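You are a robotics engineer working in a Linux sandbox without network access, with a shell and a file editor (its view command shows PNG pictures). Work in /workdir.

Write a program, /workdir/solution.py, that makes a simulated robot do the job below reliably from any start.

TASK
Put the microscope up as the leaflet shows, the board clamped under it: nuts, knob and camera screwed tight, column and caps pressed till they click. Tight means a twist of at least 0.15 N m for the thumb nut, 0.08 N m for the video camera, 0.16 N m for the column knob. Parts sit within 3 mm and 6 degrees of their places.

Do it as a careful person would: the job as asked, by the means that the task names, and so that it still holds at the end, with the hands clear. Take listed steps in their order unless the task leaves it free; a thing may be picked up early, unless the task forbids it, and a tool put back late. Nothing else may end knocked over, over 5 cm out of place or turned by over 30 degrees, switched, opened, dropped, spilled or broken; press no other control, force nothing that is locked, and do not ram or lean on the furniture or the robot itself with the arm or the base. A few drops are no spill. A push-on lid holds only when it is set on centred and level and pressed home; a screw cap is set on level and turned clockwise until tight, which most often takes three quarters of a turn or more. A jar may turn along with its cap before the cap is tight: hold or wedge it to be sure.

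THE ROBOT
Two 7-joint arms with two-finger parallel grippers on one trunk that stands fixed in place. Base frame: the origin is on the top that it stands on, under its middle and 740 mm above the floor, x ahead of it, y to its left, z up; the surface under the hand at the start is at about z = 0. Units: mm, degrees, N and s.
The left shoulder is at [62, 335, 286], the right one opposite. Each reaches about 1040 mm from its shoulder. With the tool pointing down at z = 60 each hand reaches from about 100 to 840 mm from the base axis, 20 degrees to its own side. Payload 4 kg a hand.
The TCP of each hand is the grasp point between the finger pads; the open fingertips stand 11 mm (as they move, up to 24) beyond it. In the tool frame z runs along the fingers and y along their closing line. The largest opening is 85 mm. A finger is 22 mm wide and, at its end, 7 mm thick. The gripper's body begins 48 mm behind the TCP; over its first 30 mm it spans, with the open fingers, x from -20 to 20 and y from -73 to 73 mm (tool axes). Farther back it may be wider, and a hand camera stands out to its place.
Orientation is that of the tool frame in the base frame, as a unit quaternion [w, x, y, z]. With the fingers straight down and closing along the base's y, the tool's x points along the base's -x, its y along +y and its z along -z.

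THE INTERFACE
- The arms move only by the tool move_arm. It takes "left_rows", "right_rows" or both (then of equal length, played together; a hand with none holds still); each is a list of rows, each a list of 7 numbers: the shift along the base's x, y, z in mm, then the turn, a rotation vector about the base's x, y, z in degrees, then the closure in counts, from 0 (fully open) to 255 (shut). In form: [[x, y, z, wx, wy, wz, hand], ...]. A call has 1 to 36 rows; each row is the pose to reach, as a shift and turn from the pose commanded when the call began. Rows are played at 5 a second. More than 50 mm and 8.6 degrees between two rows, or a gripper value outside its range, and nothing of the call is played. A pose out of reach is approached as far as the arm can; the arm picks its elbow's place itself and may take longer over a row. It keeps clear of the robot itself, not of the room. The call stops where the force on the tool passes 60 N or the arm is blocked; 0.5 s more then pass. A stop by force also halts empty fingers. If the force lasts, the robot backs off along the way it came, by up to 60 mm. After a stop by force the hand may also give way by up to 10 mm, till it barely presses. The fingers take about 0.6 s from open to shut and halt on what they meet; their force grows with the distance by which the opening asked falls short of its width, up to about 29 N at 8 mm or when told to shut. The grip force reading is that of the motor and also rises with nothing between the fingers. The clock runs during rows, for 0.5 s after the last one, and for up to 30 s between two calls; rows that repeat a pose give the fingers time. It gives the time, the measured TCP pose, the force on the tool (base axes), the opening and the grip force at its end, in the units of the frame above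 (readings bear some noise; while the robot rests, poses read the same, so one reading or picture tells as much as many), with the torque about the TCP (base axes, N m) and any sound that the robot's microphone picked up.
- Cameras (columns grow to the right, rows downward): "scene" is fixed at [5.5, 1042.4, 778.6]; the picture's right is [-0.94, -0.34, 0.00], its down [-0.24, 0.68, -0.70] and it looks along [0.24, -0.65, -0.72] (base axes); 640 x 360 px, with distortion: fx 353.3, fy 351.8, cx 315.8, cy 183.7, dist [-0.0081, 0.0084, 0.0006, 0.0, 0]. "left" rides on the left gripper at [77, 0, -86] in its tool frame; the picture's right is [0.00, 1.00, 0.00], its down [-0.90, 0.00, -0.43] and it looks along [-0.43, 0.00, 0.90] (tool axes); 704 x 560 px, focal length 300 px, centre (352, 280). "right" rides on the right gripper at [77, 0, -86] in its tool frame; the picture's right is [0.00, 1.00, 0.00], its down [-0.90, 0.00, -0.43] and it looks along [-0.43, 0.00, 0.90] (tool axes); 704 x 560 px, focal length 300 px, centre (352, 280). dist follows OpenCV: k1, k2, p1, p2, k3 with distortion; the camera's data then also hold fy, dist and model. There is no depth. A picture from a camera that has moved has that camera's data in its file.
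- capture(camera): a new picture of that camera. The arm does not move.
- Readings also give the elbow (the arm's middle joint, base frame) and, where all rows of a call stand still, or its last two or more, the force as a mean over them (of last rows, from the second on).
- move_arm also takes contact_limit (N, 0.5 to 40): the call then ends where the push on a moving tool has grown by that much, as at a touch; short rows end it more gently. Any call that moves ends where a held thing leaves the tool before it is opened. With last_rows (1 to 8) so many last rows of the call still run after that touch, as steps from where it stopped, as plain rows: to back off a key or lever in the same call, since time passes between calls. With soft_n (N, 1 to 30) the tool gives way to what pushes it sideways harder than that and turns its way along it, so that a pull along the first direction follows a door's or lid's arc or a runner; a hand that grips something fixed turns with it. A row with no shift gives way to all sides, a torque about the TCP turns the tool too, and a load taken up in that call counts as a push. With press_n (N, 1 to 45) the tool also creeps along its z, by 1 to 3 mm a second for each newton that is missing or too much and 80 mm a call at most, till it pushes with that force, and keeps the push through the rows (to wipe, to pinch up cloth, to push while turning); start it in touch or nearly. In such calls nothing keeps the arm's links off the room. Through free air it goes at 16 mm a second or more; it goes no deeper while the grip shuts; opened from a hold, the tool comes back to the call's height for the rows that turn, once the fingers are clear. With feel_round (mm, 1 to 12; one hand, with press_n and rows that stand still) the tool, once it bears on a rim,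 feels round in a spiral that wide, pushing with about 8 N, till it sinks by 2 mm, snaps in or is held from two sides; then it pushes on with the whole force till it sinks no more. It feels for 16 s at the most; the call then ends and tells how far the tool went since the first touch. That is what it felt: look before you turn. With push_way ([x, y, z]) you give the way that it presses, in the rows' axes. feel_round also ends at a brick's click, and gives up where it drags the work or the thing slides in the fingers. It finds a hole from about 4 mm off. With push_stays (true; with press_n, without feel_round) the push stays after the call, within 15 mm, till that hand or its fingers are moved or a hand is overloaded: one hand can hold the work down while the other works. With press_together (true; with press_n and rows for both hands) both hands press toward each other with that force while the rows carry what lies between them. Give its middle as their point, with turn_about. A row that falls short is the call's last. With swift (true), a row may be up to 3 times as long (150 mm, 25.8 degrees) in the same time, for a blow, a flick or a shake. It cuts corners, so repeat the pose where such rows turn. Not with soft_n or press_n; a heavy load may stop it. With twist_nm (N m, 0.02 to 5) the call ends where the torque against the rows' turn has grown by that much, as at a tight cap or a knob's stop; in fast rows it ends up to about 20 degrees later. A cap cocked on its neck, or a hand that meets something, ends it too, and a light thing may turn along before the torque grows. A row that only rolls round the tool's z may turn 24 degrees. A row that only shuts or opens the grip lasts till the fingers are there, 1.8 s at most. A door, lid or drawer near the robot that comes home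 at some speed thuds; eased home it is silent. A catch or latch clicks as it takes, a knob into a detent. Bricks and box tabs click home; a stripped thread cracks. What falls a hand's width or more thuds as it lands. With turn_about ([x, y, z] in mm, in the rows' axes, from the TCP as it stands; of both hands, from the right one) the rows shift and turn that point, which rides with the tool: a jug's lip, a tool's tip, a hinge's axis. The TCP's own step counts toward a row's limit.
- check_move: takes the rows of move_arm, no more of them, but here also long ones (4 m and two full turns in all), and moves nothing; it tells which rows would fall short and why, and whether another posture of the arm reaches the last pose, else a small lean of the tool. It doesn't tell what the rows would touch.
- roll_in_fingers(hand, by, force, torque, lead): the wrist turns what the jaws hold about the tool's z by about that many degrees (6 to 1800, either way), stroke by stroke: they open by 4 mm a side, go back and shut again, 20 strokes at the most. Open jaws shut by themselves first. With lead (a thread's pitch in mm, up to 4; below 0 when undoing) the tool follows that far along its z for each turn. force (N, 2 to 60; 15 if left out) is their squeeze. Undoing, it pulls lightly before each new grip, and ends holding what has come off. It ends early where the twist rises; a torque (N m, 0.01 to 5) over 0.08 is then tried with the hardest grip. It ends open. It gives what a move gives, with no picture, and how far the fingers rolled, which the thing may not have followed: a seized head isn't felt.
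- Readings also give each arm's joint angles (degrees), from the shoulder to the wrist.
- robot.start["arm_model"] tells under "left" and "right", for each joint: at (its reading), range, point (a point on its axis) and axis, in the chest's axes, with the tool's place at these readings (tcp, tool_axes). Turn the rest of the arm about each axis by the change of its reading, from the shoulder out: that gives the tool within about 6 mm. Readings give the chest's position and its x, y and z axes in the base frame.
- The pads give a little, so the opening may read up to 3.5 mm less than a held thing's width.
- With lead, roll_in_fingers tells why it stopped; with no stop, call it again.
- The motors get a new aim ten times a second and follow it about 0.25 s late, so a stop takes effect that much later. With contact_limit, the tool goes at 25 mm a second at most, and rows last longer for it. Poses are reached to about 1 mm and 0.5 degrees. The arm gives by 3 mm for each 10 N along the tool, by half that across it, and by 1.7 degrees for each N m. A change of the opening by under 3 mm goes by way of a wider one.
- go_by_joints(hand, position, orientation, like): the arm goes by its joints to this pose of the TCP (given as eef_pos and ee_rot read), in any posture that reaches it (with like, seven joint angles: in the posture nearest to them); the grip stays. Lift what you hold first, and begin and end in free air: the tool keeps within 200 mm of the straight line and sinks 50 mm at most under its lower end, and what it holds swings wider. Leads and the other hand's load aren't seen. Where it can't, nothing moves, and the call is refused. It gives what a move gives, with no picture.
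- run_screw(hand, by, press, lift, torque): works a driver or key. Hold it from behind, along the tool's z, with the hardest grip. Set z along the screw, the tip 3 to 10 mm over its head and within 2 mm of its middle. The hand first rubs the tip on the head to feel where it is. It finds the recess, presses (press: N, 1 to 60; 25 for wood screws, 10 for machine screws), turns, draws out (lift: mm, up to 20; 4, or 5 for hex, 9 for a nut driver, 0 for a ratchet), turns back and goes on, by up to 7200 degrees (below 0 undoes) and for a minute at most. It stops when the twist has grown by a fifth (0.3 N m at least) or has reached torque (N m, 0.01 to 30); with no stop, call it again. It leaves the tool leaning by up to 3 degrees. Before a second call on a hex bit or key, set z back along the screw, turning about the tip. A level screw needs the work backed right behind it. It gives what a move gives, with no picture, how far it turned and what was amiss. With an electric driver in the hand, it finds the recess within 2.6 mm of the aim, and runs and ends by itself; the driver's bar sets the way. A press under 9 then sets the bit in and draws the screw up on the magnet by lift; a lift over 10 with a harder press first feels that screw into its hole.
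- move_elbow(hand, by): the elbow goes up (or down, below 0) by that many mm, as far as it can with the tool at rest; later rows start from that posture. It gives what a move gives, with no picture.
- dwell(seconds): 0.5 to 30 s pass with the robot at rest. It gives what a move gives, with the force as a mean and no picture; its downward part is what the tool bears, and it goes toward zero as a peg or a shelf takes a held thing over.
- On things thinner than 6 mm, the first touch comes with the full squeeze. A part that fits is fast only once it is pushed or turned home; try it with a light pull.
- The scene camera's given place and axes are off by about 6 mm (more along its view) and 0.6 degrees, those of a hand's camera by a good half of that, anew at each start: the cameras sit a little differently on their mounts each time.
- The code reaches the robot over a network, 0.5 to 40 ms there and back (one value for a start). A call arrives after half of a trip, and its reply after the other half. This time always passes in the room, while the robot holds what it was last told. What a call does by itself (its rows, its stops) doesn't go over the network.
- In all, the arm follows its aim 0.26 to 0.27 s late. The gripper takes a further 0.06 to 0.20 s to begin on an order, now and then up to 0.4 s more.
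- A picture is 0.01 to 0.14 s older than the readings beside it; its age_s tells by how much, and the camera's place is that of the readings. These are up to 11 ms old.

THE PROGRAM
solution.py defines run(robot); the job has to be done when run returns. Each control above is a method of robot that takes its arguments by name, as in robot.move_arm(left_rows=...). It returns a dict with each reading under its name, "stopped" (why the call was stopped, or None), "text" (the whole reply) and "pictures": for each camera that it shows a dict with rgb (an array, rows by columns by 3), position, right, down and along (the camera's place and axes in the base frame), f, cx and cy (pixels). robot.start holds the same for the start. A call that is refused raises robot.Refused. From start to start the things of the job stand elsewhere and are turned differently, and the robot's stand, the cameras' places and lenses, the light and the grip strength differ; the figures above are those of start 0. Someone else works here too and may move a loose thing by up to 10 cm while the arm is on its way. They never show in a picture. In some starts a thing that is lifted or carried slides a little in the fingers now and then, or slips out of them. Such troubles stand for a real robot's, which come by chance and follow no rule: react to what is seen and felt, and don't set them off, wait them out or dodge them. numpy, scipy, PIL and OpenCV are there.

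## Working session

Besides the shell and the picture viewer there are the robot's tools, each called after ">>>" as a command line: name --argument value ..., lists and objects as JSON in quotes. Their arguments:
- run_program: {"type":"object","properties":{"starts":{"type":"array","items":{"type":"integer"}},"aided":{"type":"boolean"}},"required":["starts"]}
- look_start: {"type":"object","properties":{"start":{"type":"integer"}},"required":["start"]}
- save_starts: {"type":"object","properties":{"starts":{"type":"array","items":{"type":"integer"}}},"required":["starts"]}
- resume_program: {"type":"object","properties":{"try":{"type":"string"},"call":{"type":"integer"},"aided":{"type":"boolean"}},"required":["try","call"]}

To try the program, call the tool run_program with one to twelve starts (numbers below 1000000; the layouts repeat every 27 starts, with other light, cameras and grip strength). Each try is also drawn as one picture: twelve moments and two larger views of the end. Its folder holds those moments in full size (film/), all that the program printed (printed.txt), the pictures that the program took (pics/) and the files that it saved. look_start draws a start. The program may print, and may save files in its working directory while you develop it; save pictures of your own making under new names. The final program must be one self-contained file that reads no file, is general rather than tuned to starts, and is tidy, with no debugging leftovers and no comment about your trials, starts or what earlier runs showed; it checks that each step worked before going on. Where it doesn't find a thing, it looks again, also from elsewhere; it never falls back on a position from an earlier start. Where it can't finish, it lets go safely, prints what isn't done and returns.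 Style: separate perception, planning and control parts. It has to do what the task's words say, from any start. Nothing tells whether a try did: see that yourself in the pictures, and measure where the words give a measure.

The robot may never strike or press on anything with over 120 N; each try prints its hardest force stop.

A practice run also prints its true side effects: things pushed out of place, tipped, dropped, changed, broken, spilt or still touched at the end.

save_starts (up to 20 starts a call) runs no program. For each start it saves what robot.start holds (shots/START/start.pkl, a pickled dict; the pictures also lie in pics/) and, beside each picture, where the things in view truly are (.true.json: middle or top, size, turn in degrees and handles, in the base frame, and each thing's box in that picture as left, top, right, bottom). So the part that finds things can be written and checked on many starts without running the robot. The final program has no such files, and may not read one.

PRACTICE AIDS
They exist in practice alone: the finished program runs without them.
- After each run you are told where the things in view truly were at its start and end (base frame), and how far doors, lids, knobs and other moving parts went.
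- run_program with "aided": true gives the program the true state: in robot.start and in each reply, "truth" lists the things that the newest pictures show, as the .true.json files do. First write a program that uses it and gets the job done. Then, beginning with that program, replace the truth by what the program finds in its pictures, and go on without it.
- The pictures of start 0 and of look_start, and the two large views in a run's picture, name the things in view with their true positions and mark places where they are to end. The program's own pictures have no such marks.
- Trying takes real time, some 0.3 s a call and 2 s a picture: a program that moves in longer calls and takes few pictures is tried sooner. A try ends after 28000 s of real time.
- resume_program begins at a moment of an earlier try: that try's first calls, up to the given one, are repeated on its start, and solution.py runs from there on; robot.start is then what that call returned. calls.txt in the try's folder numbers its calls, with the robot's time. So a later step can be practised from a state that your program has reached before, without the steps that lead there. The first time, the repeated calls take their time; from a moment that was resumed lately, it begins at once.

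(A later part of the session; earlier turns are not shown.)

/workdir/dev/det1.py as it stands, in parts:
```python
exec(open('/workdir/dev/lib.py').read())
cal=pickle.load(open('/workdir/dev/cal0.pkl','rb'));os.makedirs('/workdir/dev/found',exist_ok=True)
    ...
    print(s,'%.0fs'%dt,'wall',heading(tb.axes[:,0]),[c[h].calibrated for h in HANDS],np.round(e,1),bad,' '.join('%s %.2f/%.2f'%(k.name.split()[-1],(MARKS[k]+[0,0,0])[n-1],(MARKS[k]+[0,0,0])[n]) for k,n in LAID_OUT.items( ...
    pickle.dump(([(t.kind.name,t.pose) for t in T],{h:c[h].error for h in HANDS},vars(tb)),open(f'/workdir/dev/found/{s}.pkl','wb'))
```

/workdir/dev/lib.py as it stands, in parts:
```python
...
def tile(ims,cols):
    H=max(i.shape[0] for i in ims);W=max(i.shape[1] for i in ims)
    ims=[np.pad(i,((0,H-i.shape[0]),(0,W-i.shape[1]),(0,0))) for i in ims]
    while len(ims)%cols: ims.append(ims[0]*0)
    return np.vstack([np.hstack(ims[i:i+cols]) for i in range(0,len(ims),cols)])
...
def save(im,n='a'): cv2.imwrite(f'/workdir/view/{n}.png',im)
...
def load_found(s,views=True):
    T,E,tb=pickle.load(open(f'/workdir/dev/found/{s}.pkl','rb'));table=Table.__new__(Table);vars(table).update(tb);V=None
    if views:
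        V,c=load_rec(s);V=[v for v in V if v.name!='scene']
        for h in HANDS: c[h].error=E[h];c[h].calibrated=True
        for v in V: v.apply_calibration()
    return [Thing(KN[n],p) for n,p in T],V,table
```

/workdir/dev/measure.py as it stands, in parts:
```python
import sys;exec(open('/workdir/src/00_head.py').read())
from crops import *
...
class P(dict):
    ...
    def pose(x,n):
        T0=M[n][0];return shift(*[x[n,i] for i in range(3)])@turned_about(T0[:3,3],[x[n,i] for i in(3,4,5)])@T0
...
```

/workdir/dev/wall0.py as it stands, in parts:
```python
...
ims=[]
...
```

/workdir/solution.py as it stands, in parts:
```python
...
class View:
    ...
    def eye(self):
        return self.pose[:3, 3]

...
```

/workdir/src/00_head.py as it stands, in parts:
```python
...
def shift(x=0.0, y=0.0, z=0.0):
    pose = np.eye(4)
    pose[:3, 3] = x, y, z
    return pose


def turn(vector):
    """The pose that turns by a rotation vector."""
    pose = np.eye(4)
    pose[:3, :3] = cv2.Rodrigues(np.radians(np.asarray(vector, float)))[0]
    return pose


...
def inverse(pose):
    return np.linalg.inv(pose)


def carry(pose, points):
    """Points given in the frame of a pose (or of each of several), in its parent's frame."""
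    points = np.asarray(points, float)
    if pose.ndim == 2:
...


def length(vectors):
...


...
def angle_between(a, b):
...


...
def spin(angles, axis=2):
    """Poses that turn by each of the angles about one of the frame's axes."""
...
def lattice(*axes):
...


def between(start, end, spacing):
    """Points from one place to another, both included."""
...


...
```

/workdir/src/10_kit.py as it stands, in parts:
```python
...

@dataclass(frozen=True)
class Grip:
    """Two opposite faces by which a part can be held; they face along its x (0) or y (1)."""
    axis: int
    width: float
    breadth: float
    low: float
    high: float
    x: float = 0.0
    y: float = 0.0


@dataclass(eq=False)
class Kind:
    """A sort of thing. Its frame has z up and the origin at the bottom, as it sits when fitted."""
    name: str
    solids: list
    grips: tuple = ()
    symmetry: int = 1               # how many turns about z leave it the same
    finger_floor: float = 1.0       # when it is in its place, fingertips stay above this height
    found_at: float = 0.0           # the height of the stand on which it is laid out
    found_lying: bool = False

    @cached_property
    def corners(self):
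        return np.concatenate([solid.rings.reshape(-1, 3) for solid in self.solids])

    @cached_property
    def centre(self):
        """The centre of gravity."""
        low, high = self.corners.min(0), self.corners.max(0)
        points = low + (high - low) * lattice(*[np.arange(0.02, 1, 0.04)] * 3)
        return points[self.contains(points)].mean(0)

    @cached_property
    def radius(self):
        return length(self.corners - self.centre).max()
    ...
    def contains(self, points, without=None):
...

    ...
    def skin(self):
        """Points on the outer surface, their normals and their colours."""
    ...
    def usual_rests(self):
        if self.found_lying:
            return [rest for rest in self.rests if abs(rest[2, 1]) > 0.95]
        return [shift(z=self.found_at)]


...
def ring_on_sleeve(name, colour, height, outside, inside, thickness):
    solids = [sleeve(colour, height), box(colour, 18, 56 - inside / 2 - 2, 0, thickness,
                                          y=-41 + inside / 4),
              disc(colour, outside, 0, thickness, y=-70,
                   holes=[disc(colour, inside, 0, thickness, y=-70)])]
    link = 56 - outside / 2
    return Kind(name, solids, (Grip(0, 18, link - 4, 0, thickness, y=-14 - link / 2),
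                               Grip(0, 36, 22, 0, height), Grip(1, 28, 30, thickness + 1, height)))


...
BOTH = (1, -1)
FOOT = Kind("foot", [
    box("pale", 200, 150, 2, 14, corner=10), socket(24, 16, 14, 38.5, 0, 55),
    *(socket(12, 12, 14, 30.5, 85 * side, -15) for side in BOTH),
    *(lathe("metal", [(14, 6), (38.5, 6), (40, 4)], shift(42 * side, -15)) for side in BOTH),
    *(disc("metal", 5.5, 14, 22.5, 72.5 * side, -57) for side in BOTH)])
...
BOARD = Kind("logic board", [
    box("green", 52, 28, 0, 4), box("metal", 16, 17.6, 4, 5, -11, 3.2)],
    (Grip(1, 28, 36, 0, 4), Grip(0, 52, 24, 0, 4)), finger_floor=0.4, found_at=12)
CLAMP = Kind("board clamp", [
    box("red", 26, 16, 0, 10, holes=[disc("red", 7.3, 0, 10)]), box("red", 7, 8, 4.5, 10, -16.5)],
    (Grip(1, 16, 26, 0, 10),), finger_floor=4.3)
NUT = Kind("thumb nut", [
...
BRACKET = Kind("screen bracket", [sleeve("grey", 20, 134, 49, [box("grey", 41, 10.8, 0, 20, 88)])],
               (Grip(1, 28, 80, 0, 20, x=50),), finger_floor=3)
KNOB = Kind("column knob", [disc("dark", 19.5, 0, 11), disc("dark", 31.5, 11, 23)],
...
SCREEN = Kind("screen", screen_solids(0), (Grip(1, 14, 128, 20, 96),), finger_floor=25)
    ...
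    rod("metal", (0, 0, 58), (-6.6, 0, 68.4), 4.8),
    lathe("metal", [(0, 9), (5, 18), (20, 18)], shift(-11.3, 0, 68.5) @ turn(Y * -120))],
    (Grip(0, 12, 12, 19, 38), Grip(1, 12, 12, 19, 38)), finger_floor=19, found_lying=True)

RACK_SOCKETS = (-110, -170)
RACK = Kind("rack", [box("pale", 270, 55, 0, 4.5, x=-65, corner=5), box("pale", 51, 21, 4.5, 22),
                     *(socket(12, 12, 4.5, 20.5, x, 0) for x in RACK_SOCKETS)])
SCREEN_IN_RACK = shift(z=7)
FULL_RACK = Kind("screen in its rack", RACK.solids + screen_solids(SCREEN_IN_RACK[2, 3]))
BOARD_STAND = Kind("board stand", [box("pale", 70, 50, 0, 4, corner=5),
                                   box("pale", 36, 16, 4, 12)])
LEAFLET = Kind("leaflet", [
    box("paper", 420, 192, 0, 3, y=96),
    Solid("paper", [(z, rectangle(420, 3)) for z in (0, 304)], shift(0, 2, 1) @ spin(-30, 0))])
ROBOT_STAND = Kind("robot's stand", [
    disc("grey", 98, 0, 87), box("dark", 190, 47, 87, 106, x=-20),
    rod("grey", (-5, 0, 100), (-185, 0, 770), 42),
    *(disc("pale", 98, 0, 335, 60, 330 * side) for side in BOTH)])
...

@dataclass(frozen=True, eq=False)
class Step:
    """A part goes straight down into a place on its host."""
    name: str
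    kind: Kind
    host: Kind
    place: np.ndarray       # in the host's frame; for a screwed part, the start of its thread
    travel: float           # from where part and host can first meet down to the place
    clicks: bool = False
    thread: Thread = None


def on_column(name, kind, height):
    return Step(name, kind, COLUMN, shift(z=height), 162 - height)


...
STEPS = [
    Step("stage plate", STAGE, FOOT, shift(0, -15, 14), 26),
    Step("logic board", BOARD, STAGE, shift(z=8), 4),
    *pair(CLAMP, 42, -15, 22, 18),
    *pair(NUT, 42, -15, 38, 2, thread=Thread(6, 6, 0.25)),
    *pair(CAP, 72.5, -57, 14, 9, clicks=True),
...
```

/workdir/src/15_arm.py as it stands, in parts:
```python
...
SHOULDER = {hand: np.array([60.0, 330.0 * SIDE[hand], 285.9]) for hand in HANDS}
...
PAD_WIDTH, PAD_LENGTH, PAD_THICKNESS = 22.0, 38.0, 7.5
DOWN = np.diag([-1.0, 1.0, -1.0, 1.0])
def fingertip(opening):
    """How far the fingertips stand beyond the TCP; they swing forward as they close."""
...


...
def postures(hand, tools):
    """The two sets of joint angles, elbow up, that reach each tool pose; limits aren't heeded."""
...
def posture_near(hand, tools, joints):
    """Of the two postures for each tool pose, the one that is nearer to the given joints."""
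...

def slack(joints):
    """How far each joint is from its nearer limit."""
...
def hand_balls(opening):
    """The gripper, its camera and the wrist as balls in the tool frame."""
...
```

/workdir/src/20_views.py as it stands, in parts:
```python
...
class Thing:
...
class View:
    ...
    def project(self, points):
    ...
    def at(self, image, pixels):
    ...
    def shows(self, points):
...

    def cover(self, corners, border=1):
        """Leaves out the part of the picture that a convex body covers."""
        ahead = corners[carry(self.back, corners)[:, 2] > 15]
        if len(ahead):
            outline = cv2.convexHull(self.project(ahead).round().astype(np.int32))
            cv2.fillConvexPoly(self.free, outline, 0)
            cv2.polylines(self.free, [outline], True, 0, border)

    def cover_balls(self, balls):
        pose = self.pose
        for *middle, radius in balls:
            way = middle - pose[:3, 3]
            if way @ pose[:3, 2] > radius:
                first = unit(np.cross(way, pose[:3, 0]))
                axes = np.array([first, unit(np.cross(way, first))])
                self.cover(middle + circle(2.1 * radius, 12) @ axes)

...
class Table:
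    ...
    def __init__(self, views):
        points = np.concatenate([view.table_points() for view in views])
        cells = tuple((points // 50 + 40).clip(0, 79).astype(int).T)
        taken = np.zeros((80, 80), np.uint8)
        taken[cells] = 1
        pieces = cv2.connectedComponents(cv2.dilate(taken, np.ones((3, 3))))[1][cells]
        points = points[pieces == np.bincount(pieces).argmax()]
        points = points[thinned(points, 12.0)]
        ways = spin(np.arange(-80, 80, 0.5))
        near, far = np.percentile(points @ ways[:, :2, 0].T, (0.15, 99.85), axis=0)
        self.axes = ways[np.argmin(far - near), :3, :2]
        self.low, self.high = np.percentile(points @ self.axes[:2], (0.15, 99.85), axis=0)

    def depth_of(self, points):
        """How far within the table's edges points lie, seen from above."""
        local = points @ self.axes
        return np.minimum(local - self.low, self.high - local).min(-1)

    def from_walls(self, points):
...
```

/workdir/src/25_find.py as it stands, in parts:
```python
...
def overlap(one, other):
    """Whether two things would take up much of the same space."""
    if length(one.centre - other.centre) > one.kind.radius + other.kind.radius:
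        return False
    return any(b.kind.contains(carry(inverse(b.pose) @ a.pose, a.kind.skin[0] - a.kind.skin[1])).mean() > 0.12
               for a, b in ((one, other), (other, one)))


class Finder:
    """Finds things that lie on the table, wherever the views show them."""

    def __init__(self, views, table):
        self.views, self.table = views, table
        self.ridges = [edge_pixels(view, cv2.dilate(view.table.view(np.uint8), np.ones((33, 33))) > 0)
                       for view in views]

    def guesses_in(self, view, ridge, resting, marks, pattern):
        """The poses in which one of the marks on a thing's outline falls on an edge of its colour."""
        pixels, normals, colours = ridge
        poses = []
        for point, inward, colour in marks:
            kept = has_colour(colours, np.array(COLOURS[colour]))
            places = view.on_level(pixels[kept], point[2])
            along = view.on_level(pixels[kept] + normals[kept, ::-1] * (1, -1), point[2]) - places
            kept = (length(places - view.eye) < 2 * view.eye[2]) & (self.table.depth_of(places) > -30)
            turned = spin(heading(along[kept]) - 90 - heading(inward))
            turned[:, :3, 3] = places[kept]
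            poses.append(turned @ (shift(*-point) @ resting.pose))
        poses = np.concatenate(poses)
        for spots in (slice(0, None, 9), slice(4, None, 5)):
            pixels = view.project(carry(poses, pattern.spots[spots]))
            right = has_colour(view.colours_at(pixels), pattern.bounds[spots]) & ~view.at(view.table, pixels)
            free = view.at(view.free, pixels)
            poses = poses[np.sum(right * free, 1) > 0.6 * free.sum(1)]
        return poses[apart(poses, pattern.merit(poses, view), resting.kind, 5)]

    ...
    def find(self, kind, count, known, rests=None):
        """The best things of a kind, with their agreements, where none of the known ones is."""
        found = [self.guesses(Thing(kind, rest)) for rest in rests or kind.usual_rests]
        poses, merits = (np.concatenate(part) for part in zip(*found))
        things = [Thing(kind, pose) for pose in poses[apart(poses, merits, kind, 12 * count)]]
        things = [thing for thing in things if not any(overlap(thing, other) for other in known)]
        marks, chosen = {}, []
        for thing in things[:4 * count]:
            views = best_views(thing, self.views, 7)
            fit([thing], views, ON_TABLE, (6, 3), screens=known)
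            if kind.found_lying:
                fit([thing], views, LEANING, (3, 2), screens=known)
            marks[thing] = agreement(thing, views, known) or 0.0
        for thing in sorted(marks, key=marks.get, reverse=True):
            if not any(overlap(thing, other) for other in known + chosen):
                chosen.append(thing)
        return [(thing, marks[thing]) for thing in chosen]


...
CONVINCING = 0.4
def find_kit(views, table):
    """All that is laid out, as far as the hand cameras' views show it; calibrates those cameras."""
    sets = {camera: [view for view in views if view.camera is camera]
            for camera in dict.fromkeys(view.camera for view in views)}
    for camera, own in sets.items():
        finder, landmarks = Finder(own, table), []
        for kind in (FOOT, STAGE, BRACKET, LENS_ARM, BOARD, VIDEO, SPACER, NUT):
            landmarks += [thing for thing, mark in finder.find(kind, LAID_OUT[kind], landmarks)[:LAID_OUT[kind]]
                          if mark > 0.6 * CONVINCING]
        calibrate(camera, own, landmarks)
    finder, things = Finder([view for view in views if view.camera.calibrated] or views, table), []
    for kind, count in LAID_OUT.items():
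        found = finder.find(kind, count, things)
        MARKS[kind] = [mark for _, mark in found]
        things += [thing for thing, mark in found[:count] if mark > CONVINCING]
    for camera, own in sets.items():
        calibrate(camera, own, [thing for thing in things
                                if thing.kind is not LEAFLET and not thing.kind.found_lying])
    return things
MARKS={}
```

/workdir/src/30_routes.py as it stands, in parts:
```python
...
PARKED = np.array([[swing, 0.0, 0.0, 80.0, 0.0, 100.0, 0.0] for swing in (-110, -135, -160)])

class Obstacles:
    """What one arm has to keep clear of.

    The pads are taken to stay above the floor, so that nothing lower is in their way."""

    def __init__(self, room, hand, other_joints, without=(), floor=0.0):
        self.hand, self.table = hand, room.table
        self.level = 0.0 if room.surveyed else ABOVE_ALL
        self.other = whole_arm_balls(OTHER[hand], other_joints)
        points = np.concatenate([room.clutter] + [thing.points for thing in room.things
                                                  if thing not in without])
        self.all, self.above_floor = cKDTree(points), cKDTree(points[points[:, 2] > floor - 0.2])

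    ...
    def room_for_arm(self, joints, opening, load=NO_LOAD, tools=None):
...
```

View /workdir/view/a.png

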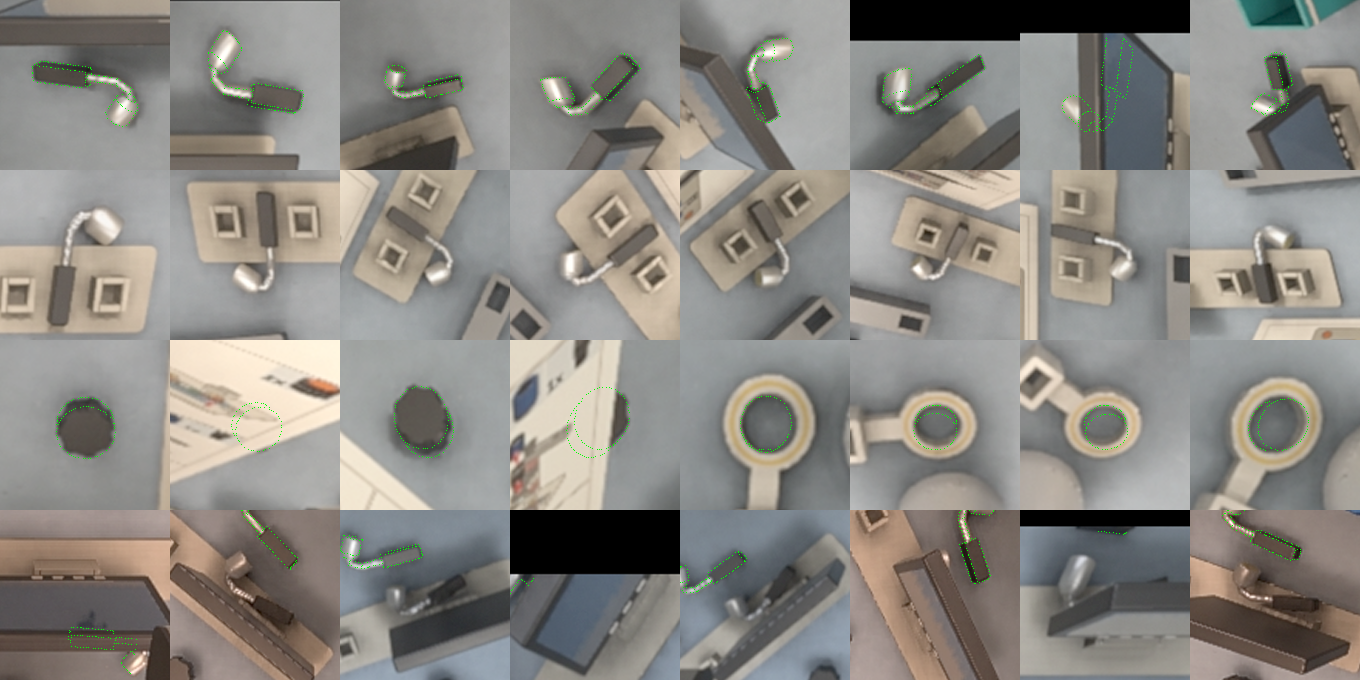

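View /workdir/view/b.png

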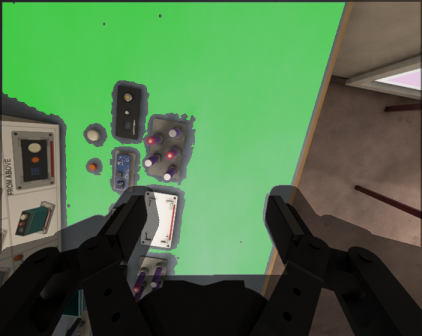

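```bash
cd /workdir && python - <<'EOF'
s=open('src/00_head.py').read()
s=s.replace('''    def depth_of(self, points):
        """How deep points lie inside the body (below zero outside)."""
        depth = (self.offsets - points @ self.normals.T).min(1)
        for hole in self.holes:
''','''    def depth_of(self, points, filled=False):
        """How deep points lie inside the body (below zero outside), its holes filled or not."""
        depth = (self.offsets - points @ self.normals.T).min(1)
        for hole in () if filled else self.holes:
''')
open('src/00_head.py','w').write(s)
s=open('src/25_find.py').read()
a=s.index('    return any(b.kind.contains(');b=s.index('class Finder')
s=s[:a]+'''    for a, b in ((one, other), (other, one)):
        points = carry(inverse(b.pose) @ a.pose, a.kind.skin[0][::3] - a.kind.skin[1][::3])
        inside = [solid.depth_of(points, filled=True) > 1 for solid in b.kind.solids]
        if np.any(inside, 0).mean() > 0.12:
            return True
    return False


'''+s[b:]
s=s.replace("np.ones((33, 33))","np.ones((61, 61))")
s=s.replace('''    def guesses_in(self''','''    def pass_over(self, thing):
        """Leaves a thing's own edges out of further searches."""
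        for k, (view, ridge) in enumerate(zip(self.views, self.ridges)):
            kept = view.at(view.mask_of(carry(thing.pose, thing.kind.corners), 3), ridge[0]) == 0
            self.ridges[k] = [part[kept] for part in ridge]

    def guesses_in(self''')
s=s.replace('''        things += [thing for thing, mark in found[:count] if mark > CONVINCING]
''','''        for thing in [thing for thing, mark in found[:count] if mark > CONVINCING]:
            things.append(thing)
            if kind is not FULL_RACK:
                finder.pass_over(thing)
''')
s=s.replace("MARKS={}\n",'''MARKS={}


def find_clutter(views, table, things):
    """Points on whatever else stands on the table: the space through which no view sees it."""
    cells = lattice(*(np.arange(low, high, 8.0) for low, high in zip(table.low + 20, table.high - 10)))
    cells = cells @ table.axes.T
    known = np.concatenate([thing.points for thing in things])
    cells = cells[cKDTree(known[known[:, 2] < 110, :2]).query(cells[:, :2])[0] > 22]
    cells = cells[np.sum([view.shows(cells) for view in views], 0) > 1]
    bare = [cv2.dilate(view.table.view(np.uint8), np.ones((9, 9))) & view.free for view in views]
    layers = []
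    for height in np.arange(4, 280, 10.0):
        cells[:, 2] = height
        cells = cells[~np.any([view.at(mask, view.project(cells)) for view, mask in zip(views, bare)], 0)]
        layers.append(cells.copy())
    return np.concatenate(layers)
''')
open('src/25_find.py','w').write(s)
s=open('src/20_views.py').read()
a=s.index('    def cover(self');b=s.index('    def cover_balls')
s=s[:a]+'''    def mask_of(self, corners, border):
        """The part of the picture that a convex body covers."""
        mask, ahead = np.zeros_like(self.free), corners[carry(self.back, corners)[:, 2] > 15]
        if len(ahead):
            outline = cv2.convexHull(self.project(ahead).round().astype(np.int32))
            cv2.fillConvexPoly(mask, outline, 1)
            cv2.polylines(mask, [outline], True, 1, border)
        return mask

    def cover(self, corners, border=1):
        self.free &= ~self.mask_of(corners, border)

'''+s[b:]
s=s.replace("ways[:, :2, 0].T, (0.15, 99.85)","ways[:, :2, 0].T, (0.7, 99.3)").replace("self.axes[:2], (0.15, 99.85)","self.axes[:2], (0.3, 99.7)")
open('src/20_views.py','w').write(s)
s=open('src/10_kit.py').read()
s=s.replace("            return [rest for rest in self.rests if abs(rest[2, 1]) > 0.95]\n","            return [shift(z=height) @ rest for rest in self.rests if abs(rest[2, 1]) > 0.95\n                    for height in {0.0, self.found_at}]\n")
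s=s.replace("finger_floor=19, found_lying=True)","finger_floor=19, found_at=4, found_lying=True)")
open('src/10_kit.py','w').write(s)
s=open('dev/det1.py').read()
s=s.replace("vars(tb)),","vars(tb),find_clutter(V,tb,T+[Thing(ROBOT_STAND,np.eye(4))]+[Thing(BOARD_STAND,t.pose@shift(z=-12)) for t in T if t.kind is BOARD])),")
open('dev/det1.py','w').write(s)
s=open('dev/lib.py').read()
s=s.replace("T,E,tb=pickle.load","T,E,tb,cl=pickle.load").replace("V=None\n","V=None;table.clutter=cl\n")
s+='''def plan_view(T,tb,cl,k=.3):
    im=np.zeros((int(1300*k),int(2400*k),3),np.uint8);f=lambda P:(np.clip((1000-P[:,0])*k,0,im.shape[0]-1).astype(int),np.clip((1300-P[:,1])*k,0,im.shape[1]-1).astype(int))
    im[f(cl)]=np.c_[cl[:,2]*0+90,np.clip(cl[:,2]*3,0,255),np.clip(cl[:,2]*3-255,0,255)];im=cv2.dilate(im,np.ones((3,3)))
    for t in T: im[f(t.points)]=255
    c=np.array([[tb.low[0],tb.low[1]],[tb.low[0],tb.high[1]],[tb.high[0],tb.high[1]],[tb.high[0],tb.low[1]]])@tb.axes.T
    cv2.polylines(im,[np.array(f(c)[::-1]).T.astype(np.int32)],True,(0,0,255));return im
'''
open('dev/lib.py','w').write(s)
EOF
export OPENBLAS_NUM_THREADS=1; python dev/wall0.py | tr '|' '\n' | awk '{printf "%s ", $2}'; echo; (python dev/det1.py 0 1 2 3 4 5 6 7 > /tmp/o1 2>&1 &  python dev/det1.py 8 9 10 11 12 13 24 > /tmp/o2 2>&1; wait); cat /tmp/o1 /tmp/o2
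cat > /tmp/t.py <<'EOF'
exec(open('/workdir/dev/lib.py').read());ims=[]
for s in (2,3,4,7,13,24):
    T,V,tb=load_found(s,0);ims.append(plan_view(T,tb,tb.clutter));print(len(tb.clutter))
save(tile(ims,2))
EOF
python /tmp/t.py
```

```text
0 17s wall 0.5 [True, True] [-1 -1] [] leaflet 0.49/0.21 lamp 0.52/0.39 clamp 0.49/0.00 knob 0.63/0.41
1 32s wall 0.5 [True, True] [0.7 2.7] [] lamp 0.50/0.33 clamp 0.53/0.00 cap 0.84/0.41
2 29s wall -0.5 [True, True] [0.4 0.8] [] leaflet 0.23/0.00 light 0.44/0.25 lamp 0.46/0.21 knob 0.71/0.37
3 28s wall 44.0 [True, True] [0.6 0.4] [] leaflet 0.00/0.00 arm 0.75/0.38 lamp 0.53/0.28 knob 0.77/0.42
4 42s wall 0.0 [True, True] [0.3 0.9] [] lamp 0.53/0.33 knob 0.72/0.37
5 41s wall 0.0 [True, True] [0.3 0.7] [] lamp 0.52/0.32 clamp 0.51/0.00 knob 0.77/0.38
6 35s wall -1.0 [True, True] [0.4 0.6] [] leaflet 0.00/0.00 column 0.71/0.43 arm 0.72/0.38 knob 0.72/0.40 cap 0.85/0.37
7 33s wall -1.0 [True, True] [0.6 0.8] [] arm 0.77/0.39 lamp 0.53/0.25 clamp 0.55/0.00 knob 0.75/0.43
8 35s wall 0.0 [True, True] [0.6 0.7] [('board clamp', array([  0., 180.]))] lamp 0.51/0.28 clamp 0.51/0.00 knob 0.74/0.35
9 25s wall 44.0 [True, True] [0.6 0.5] [] leaflet 0.00/0.00 arm 0.76/0.40 lamp 0.52/0.25 clamp 0.51/0.00 knob 0.75/0.41
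10 34s wall -1.0 [True, True] [2.3 0.7] [] leaflet 0.00/0.00 column 0.73/0.50 arm 0.74/0.36 lamp 0.51/0.36 clamp 0.55/0.00 knob 0.73/0.40 cap 0.85/0.40
11 35s wall -0.5 [True, True] [0.5 0.6] [] leaflet 0.00/0.00 lamp 0.51/0.41 knob 0.73/0.42
12 41s wall -0.5 [True, True] [0.2 0.3] [] light 0.57/0.37 lamp 0.55/0.29 knob 0.73/0.40 cap 0.84/0.40
13 36s wall -0.5 [True, True] [0.4 1.9] [] lamp 0.51/0.29 clamp 0.55/0.13 knob 0.71/0.38
24 36s wall 0.0 [True, True] [1.  0.5] [] lamp 0.46/0.31 clamp 0.51/0.00
27640
7071
4755
5120
4700
5063Traceback (most recent call last):
  File "/workdir/dev/wall0.py", line 8, in <module>
    b=whole_arm_balls(h,st[h+'_joint angles'],85)
TypeError: whole_arm_balls() takes 2 positional arguments but 3 were given
```

View /workdir/view/a.png

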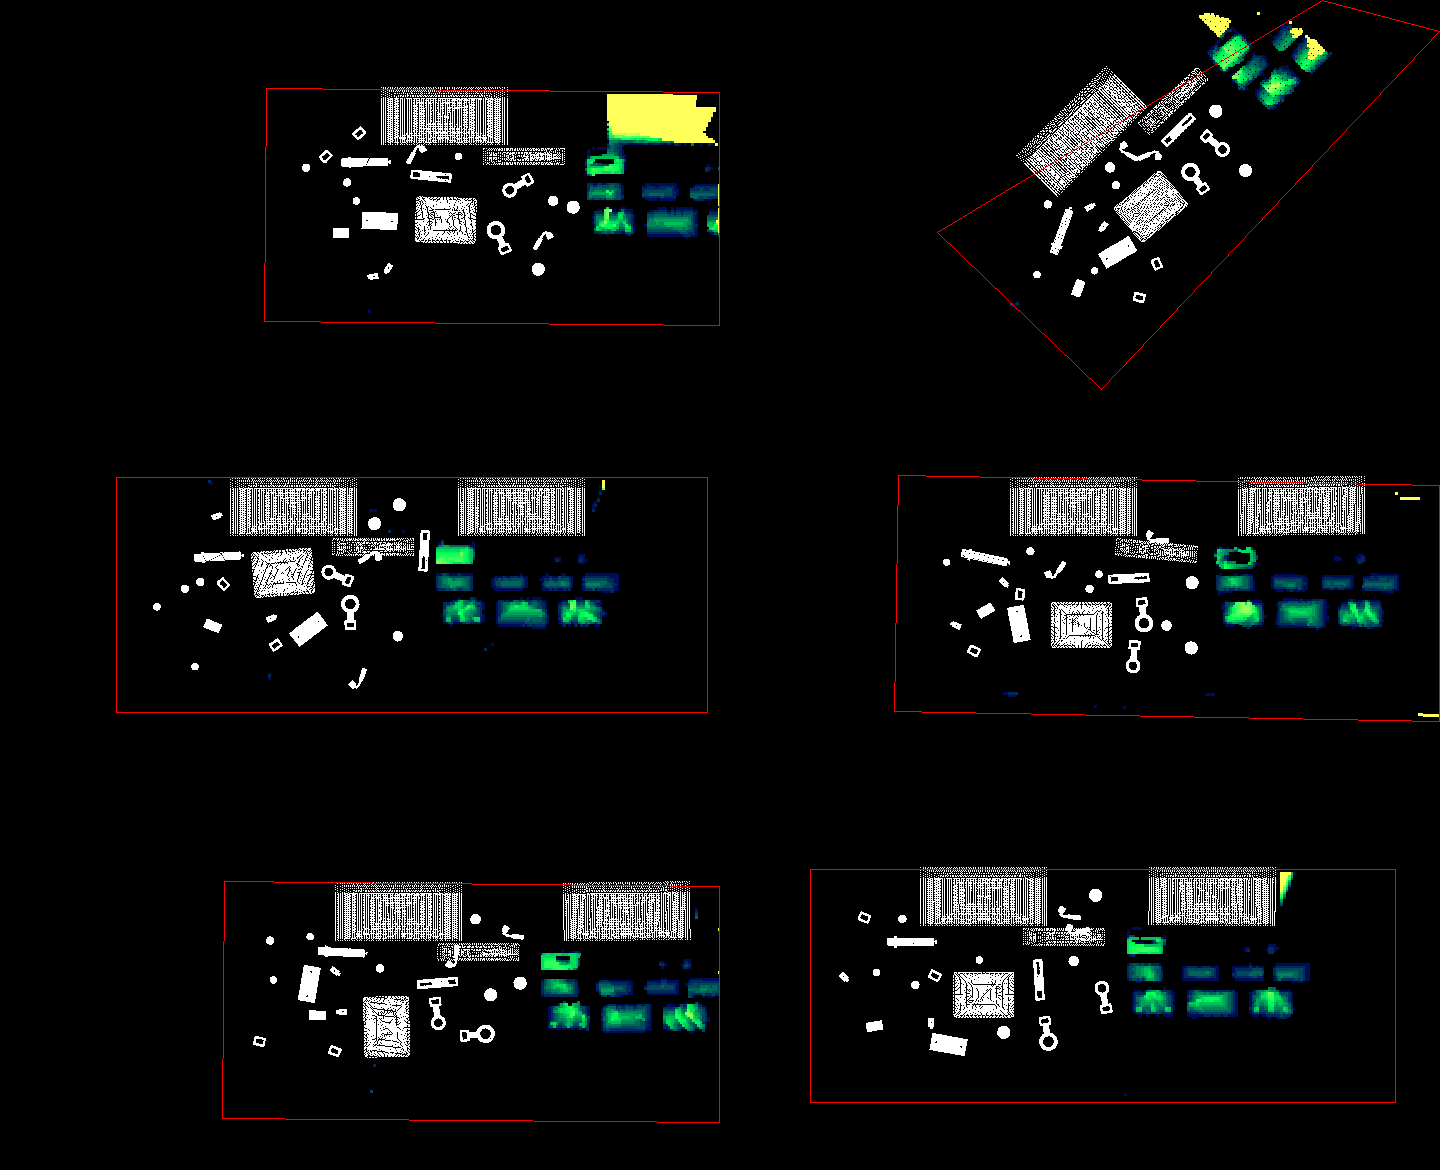

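```bash
cd /workdir && python - <<'EOF'
import re
s=open('src/10_kit.py').read()
a=s.index('@dataclass(frozen=True)\nclass Grip');b=s.index('@dataclass(eq=False)\nclass Kind')
s=s[:a]+'''@dataclass(frozen=True, eq=False)
class Grip:
    """Two opposite faces by which a part can be held; they face along the y of the frame."""
    frame: np.ndarray
    width: float
    breadth: float
    low: float
    high: float
    cost: float = 0.0


ACROSS_X, ACROSS_Y = spin(90), np.eye(4)


'''+s[b:]
s=s.replace("Grip(0, 18, link - 4, 0, thickness, y=-14 - link / 2)","Grip(shift(y=-14 - link / 2) @ ACROSS_X, 18, link - 4, 0, thickness)")
s=s.replace("Grip(1, 28, 80, 0, 20, x=50)","Grip(shift(40), 28, 110, 0, 20)")
s=s.replace("Grip(1, 28, 30, thickness + 1, height)","Grip(ACROSS_Y, 28, 30, thickness + 1, height, 1.0)")
s=s.replace("(Grip(1, 16, 26, 0, 10),)","(Grip(ACROSS_Y, 16, 26, 0, 10), Grip(shift(-3.5) @ ACROSS_X, 33, 8, 4.5, 10, 2.0))")
s=s.replace("Grip(0, 52, 24, 0, 4)","Grip(ACROSS_X, 52, 24, 0, 4, 1.0)")
s=s.replace("Grip(0,","Grip(ACROSS_X,").replace("Grip(1,","Grip(ACROSS_Y,")
s=s.replace('''LAMP = Kind(''','''LAMP_HEAD = shift(-11.3, 0, 68.5) @ spin(-120, 1)
LAMP = Kind(''').replace("shift(-11.3, 0, 68.5) @ turn(Y * -120))]","LAMP_HEAD)]")
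s=s.replace("Grip(ACROSS_Y, 12, 12, 19, 38)), finger_floor=19,","Grip(ACROSS_Y, 12, 12, 19, 38),\n     Grip(LAMP_HEAD @ ACROSS_X, 18, 2, 5, 20, 3.0)), finger_floor=19,")
open('src/10_kit.py','w').write(s)
s=open('src/25_find.py').read()
s=s.replace("np.arange(4, 280, 10.0)","np.arange(14, 280, 10.0)")
s=s.replace("fit([thing], views, ON_TABLE, (6, 3), screens=known)","fit([thing], views, ON_TABLE, (30, 15, 6, 3) if kind is LEAFLET else (6, 3), screens=known)")
open('src/25_find.py','w').write(s)
s=open('src/30_routes.py').read()
s=s.replace('''class Obstacles:''','''@dataclass
class Room:
    """What is known of the robot's surroundings."""
    table: Table
    things: list
    clutter: np.ndarray = field(default_factory=lambda: np.zeros((0, 3)))
    surveyed: bool = False

    def points(self, without=()):
        return np.concatenate([self.clutter] + [thing.points for thing in self.things
                                                if thing not in without])


class Obstacles:''')
s=s.replace('''        points = np.concatenate([room.clutter] + [thing.points for thing in room.things
                                                  if thing not in without])
''','''        points = room.points(without)
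''').replace("def __init__(self, room, hand, other_joints, without=(), floor=0.0):","def __init__(self, room, hand, other_joints=PARKED[0], without=(), floor=0.0):")
open('src/30_routes.py','w').write(s)
EOF
cat > src/35_grasps.py <<'EOF'


STAND_OFF = 70.0            # from where the hand looks at a part before it takes it
HOVER = 42.0                # how far over its goal a part is held while the hand looks at both
LEAST_ROOM = 1.2
STEEPEST = 68.0
TILTS = (np.arange(0, 360, 90)[:, None] + (0, 7, 15, 25, 35, 45, 55, 65, 75, 83)).ravel()


@dataclass(eq=False)
class Berth:
    """A place out of which a part is lifted straight up, or into which it is lowered."""
    kind: Kind
    place: np.ndarray       # in the host's frame, if there is a host
    host: Thing = None
    travel: float = 3.0     # the height over the place at which part and berth first meet
    step: Step = None       # the step that is done once the part is here

    @property
    def pose(self):
        return self.host.pose @ self.place if self.host else self.place

    @property
    def thread(self):
        return self.step.thread if self.step else None

    @property
    def floor(self):
        """The height that the fingertips stay above."""
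        if self.host:
            return self.pose[2, 3] + self.kind.finger_floor
        return max(carry(self.pose, self.kind.corners)[:, 2].min() + 0.4, 1.2)


@dataclass
class Grasp:
    tool: np.ndarray        # in the part's frame
    width: float
    cost: float = 0.0


@dataclass
class Stance:
    """How an arm stands while the part that it holds is in a berth."""
    likeness: np.ndarray    # the part's turn against the berth
    joints: np.ndarray
    opening: float          # of the fingers as they come or leave
    cost: float
    stroke: float = 0.0     # how far the hand can turn the part clockwise from here


@dataclass
class Transfer:
    hand: str
    grasp: Grasp
    take: Stance
    goal: Berth
    cost: float


def grasps_for(*berths):
    """The ways to hold a part that suit its lie in each of the berths, the best first."""
    kind, grasps = berths[0].kind, []
    ups = np.array([berth.pose[2] - (0, 0, 0, berth.floor) for berth in berths])
    for grip in kind.grips:
        tip = fingertip(grip.width)
        face = lattice(np.linspace(-0.5, 0.5, 41) * grip.breadth, [0], np.linspace(grip.low, grip.high, 31))
        reach = max(0.0, grip.breadth / 2 - 9)
        sideways = np.unique(np.r_[-4, 0, 4, between(-reach * X, reach * X, 14)[:, 0] if reach > 8 else []])
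        top = max(grip.high - 12, (grip.low + grip.high) / 2)
        heights = np.r_[top + 4, top + 8, top + 11, np.arange(top, max(grip.low, top - 60), -18)]
        for tool in spin(TILTS, 1) @ DOWN:
            axes = ups[:, :3] @ (grip.frame @ tool)[:3, :3]
            tilts = np.degrees(np.arccos(np.clip(-axes[:, 2], -1, 1)))
            if tilts.max() > STEEPEST or np.abs(axes[:, 1]).max() > 0.35:
                continue
            places = []
            for x, z in itertools.product(sideways, heights):
                pose = grip.frame @ shift(x, 0, z) @ tool @ shift(z=10 - tip)
                for up, along in zip(ups, axes * (1, 0, 1)):
                    lowest = up @ pose @ (0, 0, tip, 1) - abs(along[0]) * PAD_WIDTH / 2
                    pose = pose @ shift(*along * max(0.0, -lowest))
                if any(length(pose[:3, 3] - place) < 1.5 for place in places):
                    continue
                places.append(pose[:3, 3])
                on_pad = carry(inverse(pose) @ grip.frame, face)
                on_pad = on_pad[(np.abs(on_pad[:, 0]) < PAD_WIDTH / 2 - 1) & (on_pad[:, 2] < tip - 0.5)
                                & (on_pad[:, 2] > tip - PAD_LENGTH)]
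                if len(on_pad) < 3 or tip - on_pad[:, 2].min() < 3:
                    continue
                middle, bite = on_pad.mean(0), tip - on_pad[:, 2].min()
                levers = length(np.cross(carry(pose, middle) - kind.centre, ups[:, :3]))
                cost = (grip.cost + np.sum((tilts / 45) ** 2 + tilts / 60) + 8 / bite + 3 / length(on_pad.std(0))
                        + (middle[0] / 6) ** 2 + (levers.max() / 40) ** 2)
                grasps += [Grasp(pose @ flip, grip.width, cost) for flip in spin((0, 180))]
    return sorted(grasps, key=lambda grasp: grasp.cost)


def clears_its_part(kind, grasp):
    balls = hand_balls(round(grasp.width + 6))
    middles = carry(grasp.tool @ np.array([shift(z=-back) for back in (0, 10, 25)]), balls[:, :3])
    return (kind.skin_tree.query(middles, distance_upper_bound=62)[0] - balls[:, 3]).min() > 0.8


def awkwardness(joints):
    """A cost for postures near the joints' limits or with a straight elbow or wrist."""
    near_limits = np.sum(np.maximum(0, 1 - slack(joints) / 18) ** 2, -1)
    straight_wrist = np.maximum(0, 1 - np.abs(joints[..., 5]) / 22) ** 2
    cost = 2 * near_limits + 4 * straight_wrist + np.abs(joints[..., [4, 6]]).sum(-1) / 400
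    return np.where(slack(joints).min(-1) > 1, cost, np.inf)


class Approach:
    """Finds how one hand can come at one berth."""

    def __init__(self, room, hand, berth, part):
        self.hand, self.berth = hand, berth
        self.obstacles = Obstacles(room, hand, without=[part], floor=berth.floor)

    def room_at(self, tools, joints, opening):
        return self.obstacles.room_for_arm(joints, opening, tools=tools).min()

    def stroke_from(self, tool, joints, opening):
        """How far the hand can swing clockwise round the berth's axis."""
        angles, pose = np.arange(0, 151, 10), self.berth.pose
        tools = pose @ spin(-angles) @ inverse(pose) @ tool
        track = [joints]
        for tool in tools[1:]:
            track.append(posture_near(self.hand, tool, track[-1]))
        track = np.array(track)
        fine = ((awkwardness(track) < 3.5) & (np.abs(np.diff(track, axis=0, prepend=track[:1])).max(1) < 25)
                & (self.obstacles.room_for_arm(track, opening, tools=tools) > LEAST_ROOM))
        return angles[max(0, np.cumprod(fine).sum() - 1)]

    def best_stance(self, grasp, budget=np.inf):
        berth, best = self.berth, None
        likenesses = berth.kind.likenesses if abs(berth.pose[2, 2]) > 0.9 else np.eye(4)[None]
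        tools = berth.pose @ likenesses @ grasp.tool
        outward = [tools @ shift(z=-back) for back in (0, 8, 20, 40, STAND_OFF)]
        upward = [shift(z=rise) @ tools for rise in np.linspace(0, berth.travel + HOVER, 5)]
        tools = np.stack(outward + upward, 1)
        seated = postures(self.hand, tools[:, 0])
        joints = posture_near(self.hand, tools[:, None], seated[:, :, None])
        costs = awkwardness(joints).max(-1)
        for k, wrist in zip(*np.unravel_index(np.argsort(costs, None), costs.shape)):
            if costs[k, wrist] >= budget:
                break
            way, track = tools[k], joints[k, wrist]
            shut = self.room_at(way[5:], track[5:], grasp.width)
            for spare, cost in ((8.0, 0.0), (5.0, 0.3), (3.0, 1.0)) if shut > LEAST_ROOM else ():
                opening = grasp.width + 2 * spare
                room = min(shut, self.room_at(way[:5], track[:5], opening))
                cost += costs[k, wrist] + 4 * max(0.0, 1 - room / 12) ** 2
                if room > LEAST_ROOM and cost < budget:
                    stroke = self.stroke_from(way[0], track[0], opening) if berth.thread else 150
                    cost += 2 * (150 / max(stroke, 1) - 1)
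                    if stroke >= 40 and cost < budget:
                        best, budget = Stance(likenesses[k], track[0], opening, cost, stroke), cost - 0.1
                if room == shut:
                    break
        return best


def plan_transfer(room, hands, part, source, goal, budget=30.0):
    """The best way to bring a part from one berth to another in one grasp, if there is any.

    The hands come with a cost for using each."""
    best = None
    for hand, toll in hands.items():
        if max(length(berth.pose[:2, 3] - SHOULDER[hand][:2]) for berth in (source, goal)) > 1000:
            continue
        taking, putting = (Approach(room, hand, berth, part) for berth in (source, goal))
        for grasp in grasps_for(source, goal):
            left = budget - toll - grasp.cost
            if left <= 0:
                break
            take = clears_its_part(part.kind, grasp) and taking.best_stance(grasp, left)
            put = take and putting.best_stance(grasp, left - take.cost)
            if put:
                best = Transfer(hand, grasp, take, goal, toll + grasp.cost + take.cost + put.cost)
                budget = best.cost - 0.3
    return best


def free_spots(room, part, count):
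    """Places on the table with much room round them, where both hands reach if that can be."""
    spots = lattice(np.arange(120, 620, 20.0), np.arange(-700, 900, 20.0), [0.0])
    space = cKDTree(room.points([part])[:, :2]).query(spots[:, :2])[0]
    space = np.minimum(space, room.table.depth_of(spots)) - part.kind.radius
    merit = np.minimum(space, 60.0)
    for shoulder in SHOULDER.values():
        merit -= 0.2 * np.maximum(0, np.abs(length(spots[:, :2] - shoulder[:2]) - 480) - 190)
    chosen = []
    for spot in spots[space > 8][np.argsort(-merit[space > 8])]:
        if len(chosen) < count and all(length(spot - other) > 90 for other in chosen):
            chosen.append(spot)
    return chosen


def stopovers(room, part, rests):
    """Berths in which a part can be left, to be taken up anew."""
    kind = part.kind
    if kind is LAMP:
        sockets = [(host, shift(*place)) for host in room.things
                   for place in LAMP_SOCKETS.get(host.kind, ())]
        for (host, place), yaw in itertools.product(sockets, spin((0, 90, 180, 270))):
            guest = Thing(kind, host.pose @ place @ yaw)
            if cKDTree(room.points([part, host])).query(guest.points)[0].min() > 6:
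                yield Berth(kind, place @ yaw, host, 16.5)
    for spot, rest in itertools.product(free_spots(room, part, 3), rests):
        for yaw in spin(np.arange(0, 360 / (kind.symmetry if abs(rest[2, 2]) > 0.9 else 1), 60)):
            yield Berth(kind, shift(*spot) @ yaw @ shift(*-carry(rest, kind.centre)[:2]) @ rest)


def lean_from(rest, pose, kind):
    """How far a part has to be tipped to get from one lie into another."""
    return angle_between((rest @ kind.likenesses)[:, 2, :3], pose[2, :3]).min()


def plan_move(room, hands, parts, goal):
    """Which of the parts to take and where to bring it: to its goal, or else to a stopover."""
    best, budget = None, 30.0
    sources = [(part, Berth(part.kind, part.pose)) for part in parts]
    for part, source in sources:
        transfer = plan_transfer(room, hands, part, source, goal, budget)
        if transfer:
            best, budget = (part, transfer), transfer.cost
    if budget < 13:
        return best
    for part, source in sources:
        kind = part.kind
        rests = [rest for rest in kind.rests if lean_from(rest, part.pose, kind) < 2 * STEEPEST - 10]
        rests.sort(key=lambda rest: lean_from(rest, kind.usual_rests[0], kind))
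        for stopover in stopovers(room, part, rests[:2]):
            first = plan_transfer(room, hands, part, source, stopover, budget - 6)
            second = first and plan_transfer(room, hands, part, stopover, goal, budget - first.cost - 3)
            if second:
                best, budget = (part, first), first.cost + second.cost + 2
    return best
EOF
python - <<'EOF'
s=open('/workdir/src/10_kit.py').read()
s=s.replace('''    @cached_property
    def off_edges(self):''','''    @cached_property
    def skin_tree(self):
        return cKDTree(self.skin[0])

    @cached_property
    def off_edges(self):''')
s=s.replace('''SCREEN_IN_RACK =''','''LAMP_SOCKETS = {FOOT: [(85 * side, -15, 14) for side in BOTH],
                RACK: [(x, 0, 4.5) for x in RACK_SOCKETS]}
SCREEN_IN_RACK =''')
open('/workdir/src/10_kit.py','w').write(s)
EOF
cat > dev/plan0.py <<'EOF'
exec(open('/workdir/dev/lib.py').read())
def room_of(s):
    T,_,tb=load_found(s,0);fr=[t for t in T if t.kind is FULL_RACK][0];T.remove(fr)
    T+=[Thing(RACK,fr.pose),Thing(SCREEN,fr.pose@SCREEN_IN_RACK),Thing(ROBOT_STAND,np.eye(4))]+[Thing(BOARD_STAND,t.pose@shift(z=-12)) for t in T if t.kind is BOARD]
    return Room(tb,T,tb.clutter[tb.clutter[:,2]>10],True)
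def plan_all(s,room,verbose):
    foot=[t for t in room.things if t.kind is FOOT][0];hosts={FOOT:foot};done=[];line=[];T0=time.process_time()
    for st in STEPS:
        for n in range(3):
            t0=time.process_time();goal=Berth(st.kind,st.place,hosts[st.host],st.travel,st)
            r=plan_move(room,{'left':0,'right':0},[t for t in room.things if t.kind is st.kind and t not in done],goal);dt=time.process_time()-t0
            if not r: line.append(f'{st.name} NONE {dt:.0f}s');part=[t for t in room.things if t.kind is st.kind and t not in done][0];part.pose=goal.pose;break
            part,tr=r;put=Approach(room,tr.hand,tr.goal,part).best_stance(tr.grasp)
            a=part.pose@tr.take.likeness@tr.grasp.tool;b=tr.goal.pose@put.likeness@tr.grasp.tool
            txt='%s %s%s %.1f=%.1f+%.1f+%.1f w%.0f tilt %.0f/%.0f'%(st.name,tr.hand[0],'' if tr.goal is goal else ' VIA'+(tr.goal.host.kind.name if tr.goal.host else ''),tr.cost,tr.grasp.cost,tr.take.cost,put.cost,tr.grasp.width,np.degrees(np.arcsin(a[2,0])),np.degrees(np.arcsin(b[2,0])))+(' str %d'%put.stroke if st.thread else '')+' %.1fs'%dt
            if verbose: print(txt,'tip',carry(tr.grasp.tool,(0,0,fingertip(tr.grasp.width))).round(1),'op',tr.take.opening,put.opening)
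            if tr.cost>10 or tr.goal is not goal or dt>6 or (st.thread and put.stroke<100): line.append(txt)
            part.pose=tr.goal.pose
            if tr.goal is goal: break
        if st.thread: part.pose=part.pose@shift(z=-st.thread.run)
        done.append(part);hosts[st.kind]=part
    print(s,'%.0fs'%(time.process_time()-T0),'' if verbose else ' | '.join(line),flush=True)
if __name__=='__main__':
    for s in map(int,sys.argv[1:]): plan_all(s,room_of(s),len(sys.argv)==2)
EOF
export OPENBLAS_NUM_THREADS=1; timeout 550 python dev/plan0.py 7
```

```text
Traceback (most recent call last):
  File "/workdir/dev/plan0.py", line 1, in <module>
    exec(open('/workdir/dev/lib.py').read())
    ~~~~^^^^^^^^^^^^^^^^^^^^^^^^^^^^^^^^^^^^
  File "<string>", line 2, in <module>
  File "/workdir/src/10_kit.py", line 214, in <module>
    LENS_ARM: 1, BOARD: 1, LENS: 1, VIDEO: 1, LAMP: 2, SPACER: 2, CLAMP: 2, KNOB: 1,
                                                                  ^^^^^
NameError: name 'CLAMP' is not defined. Did you mean: 'LAMP'?
```

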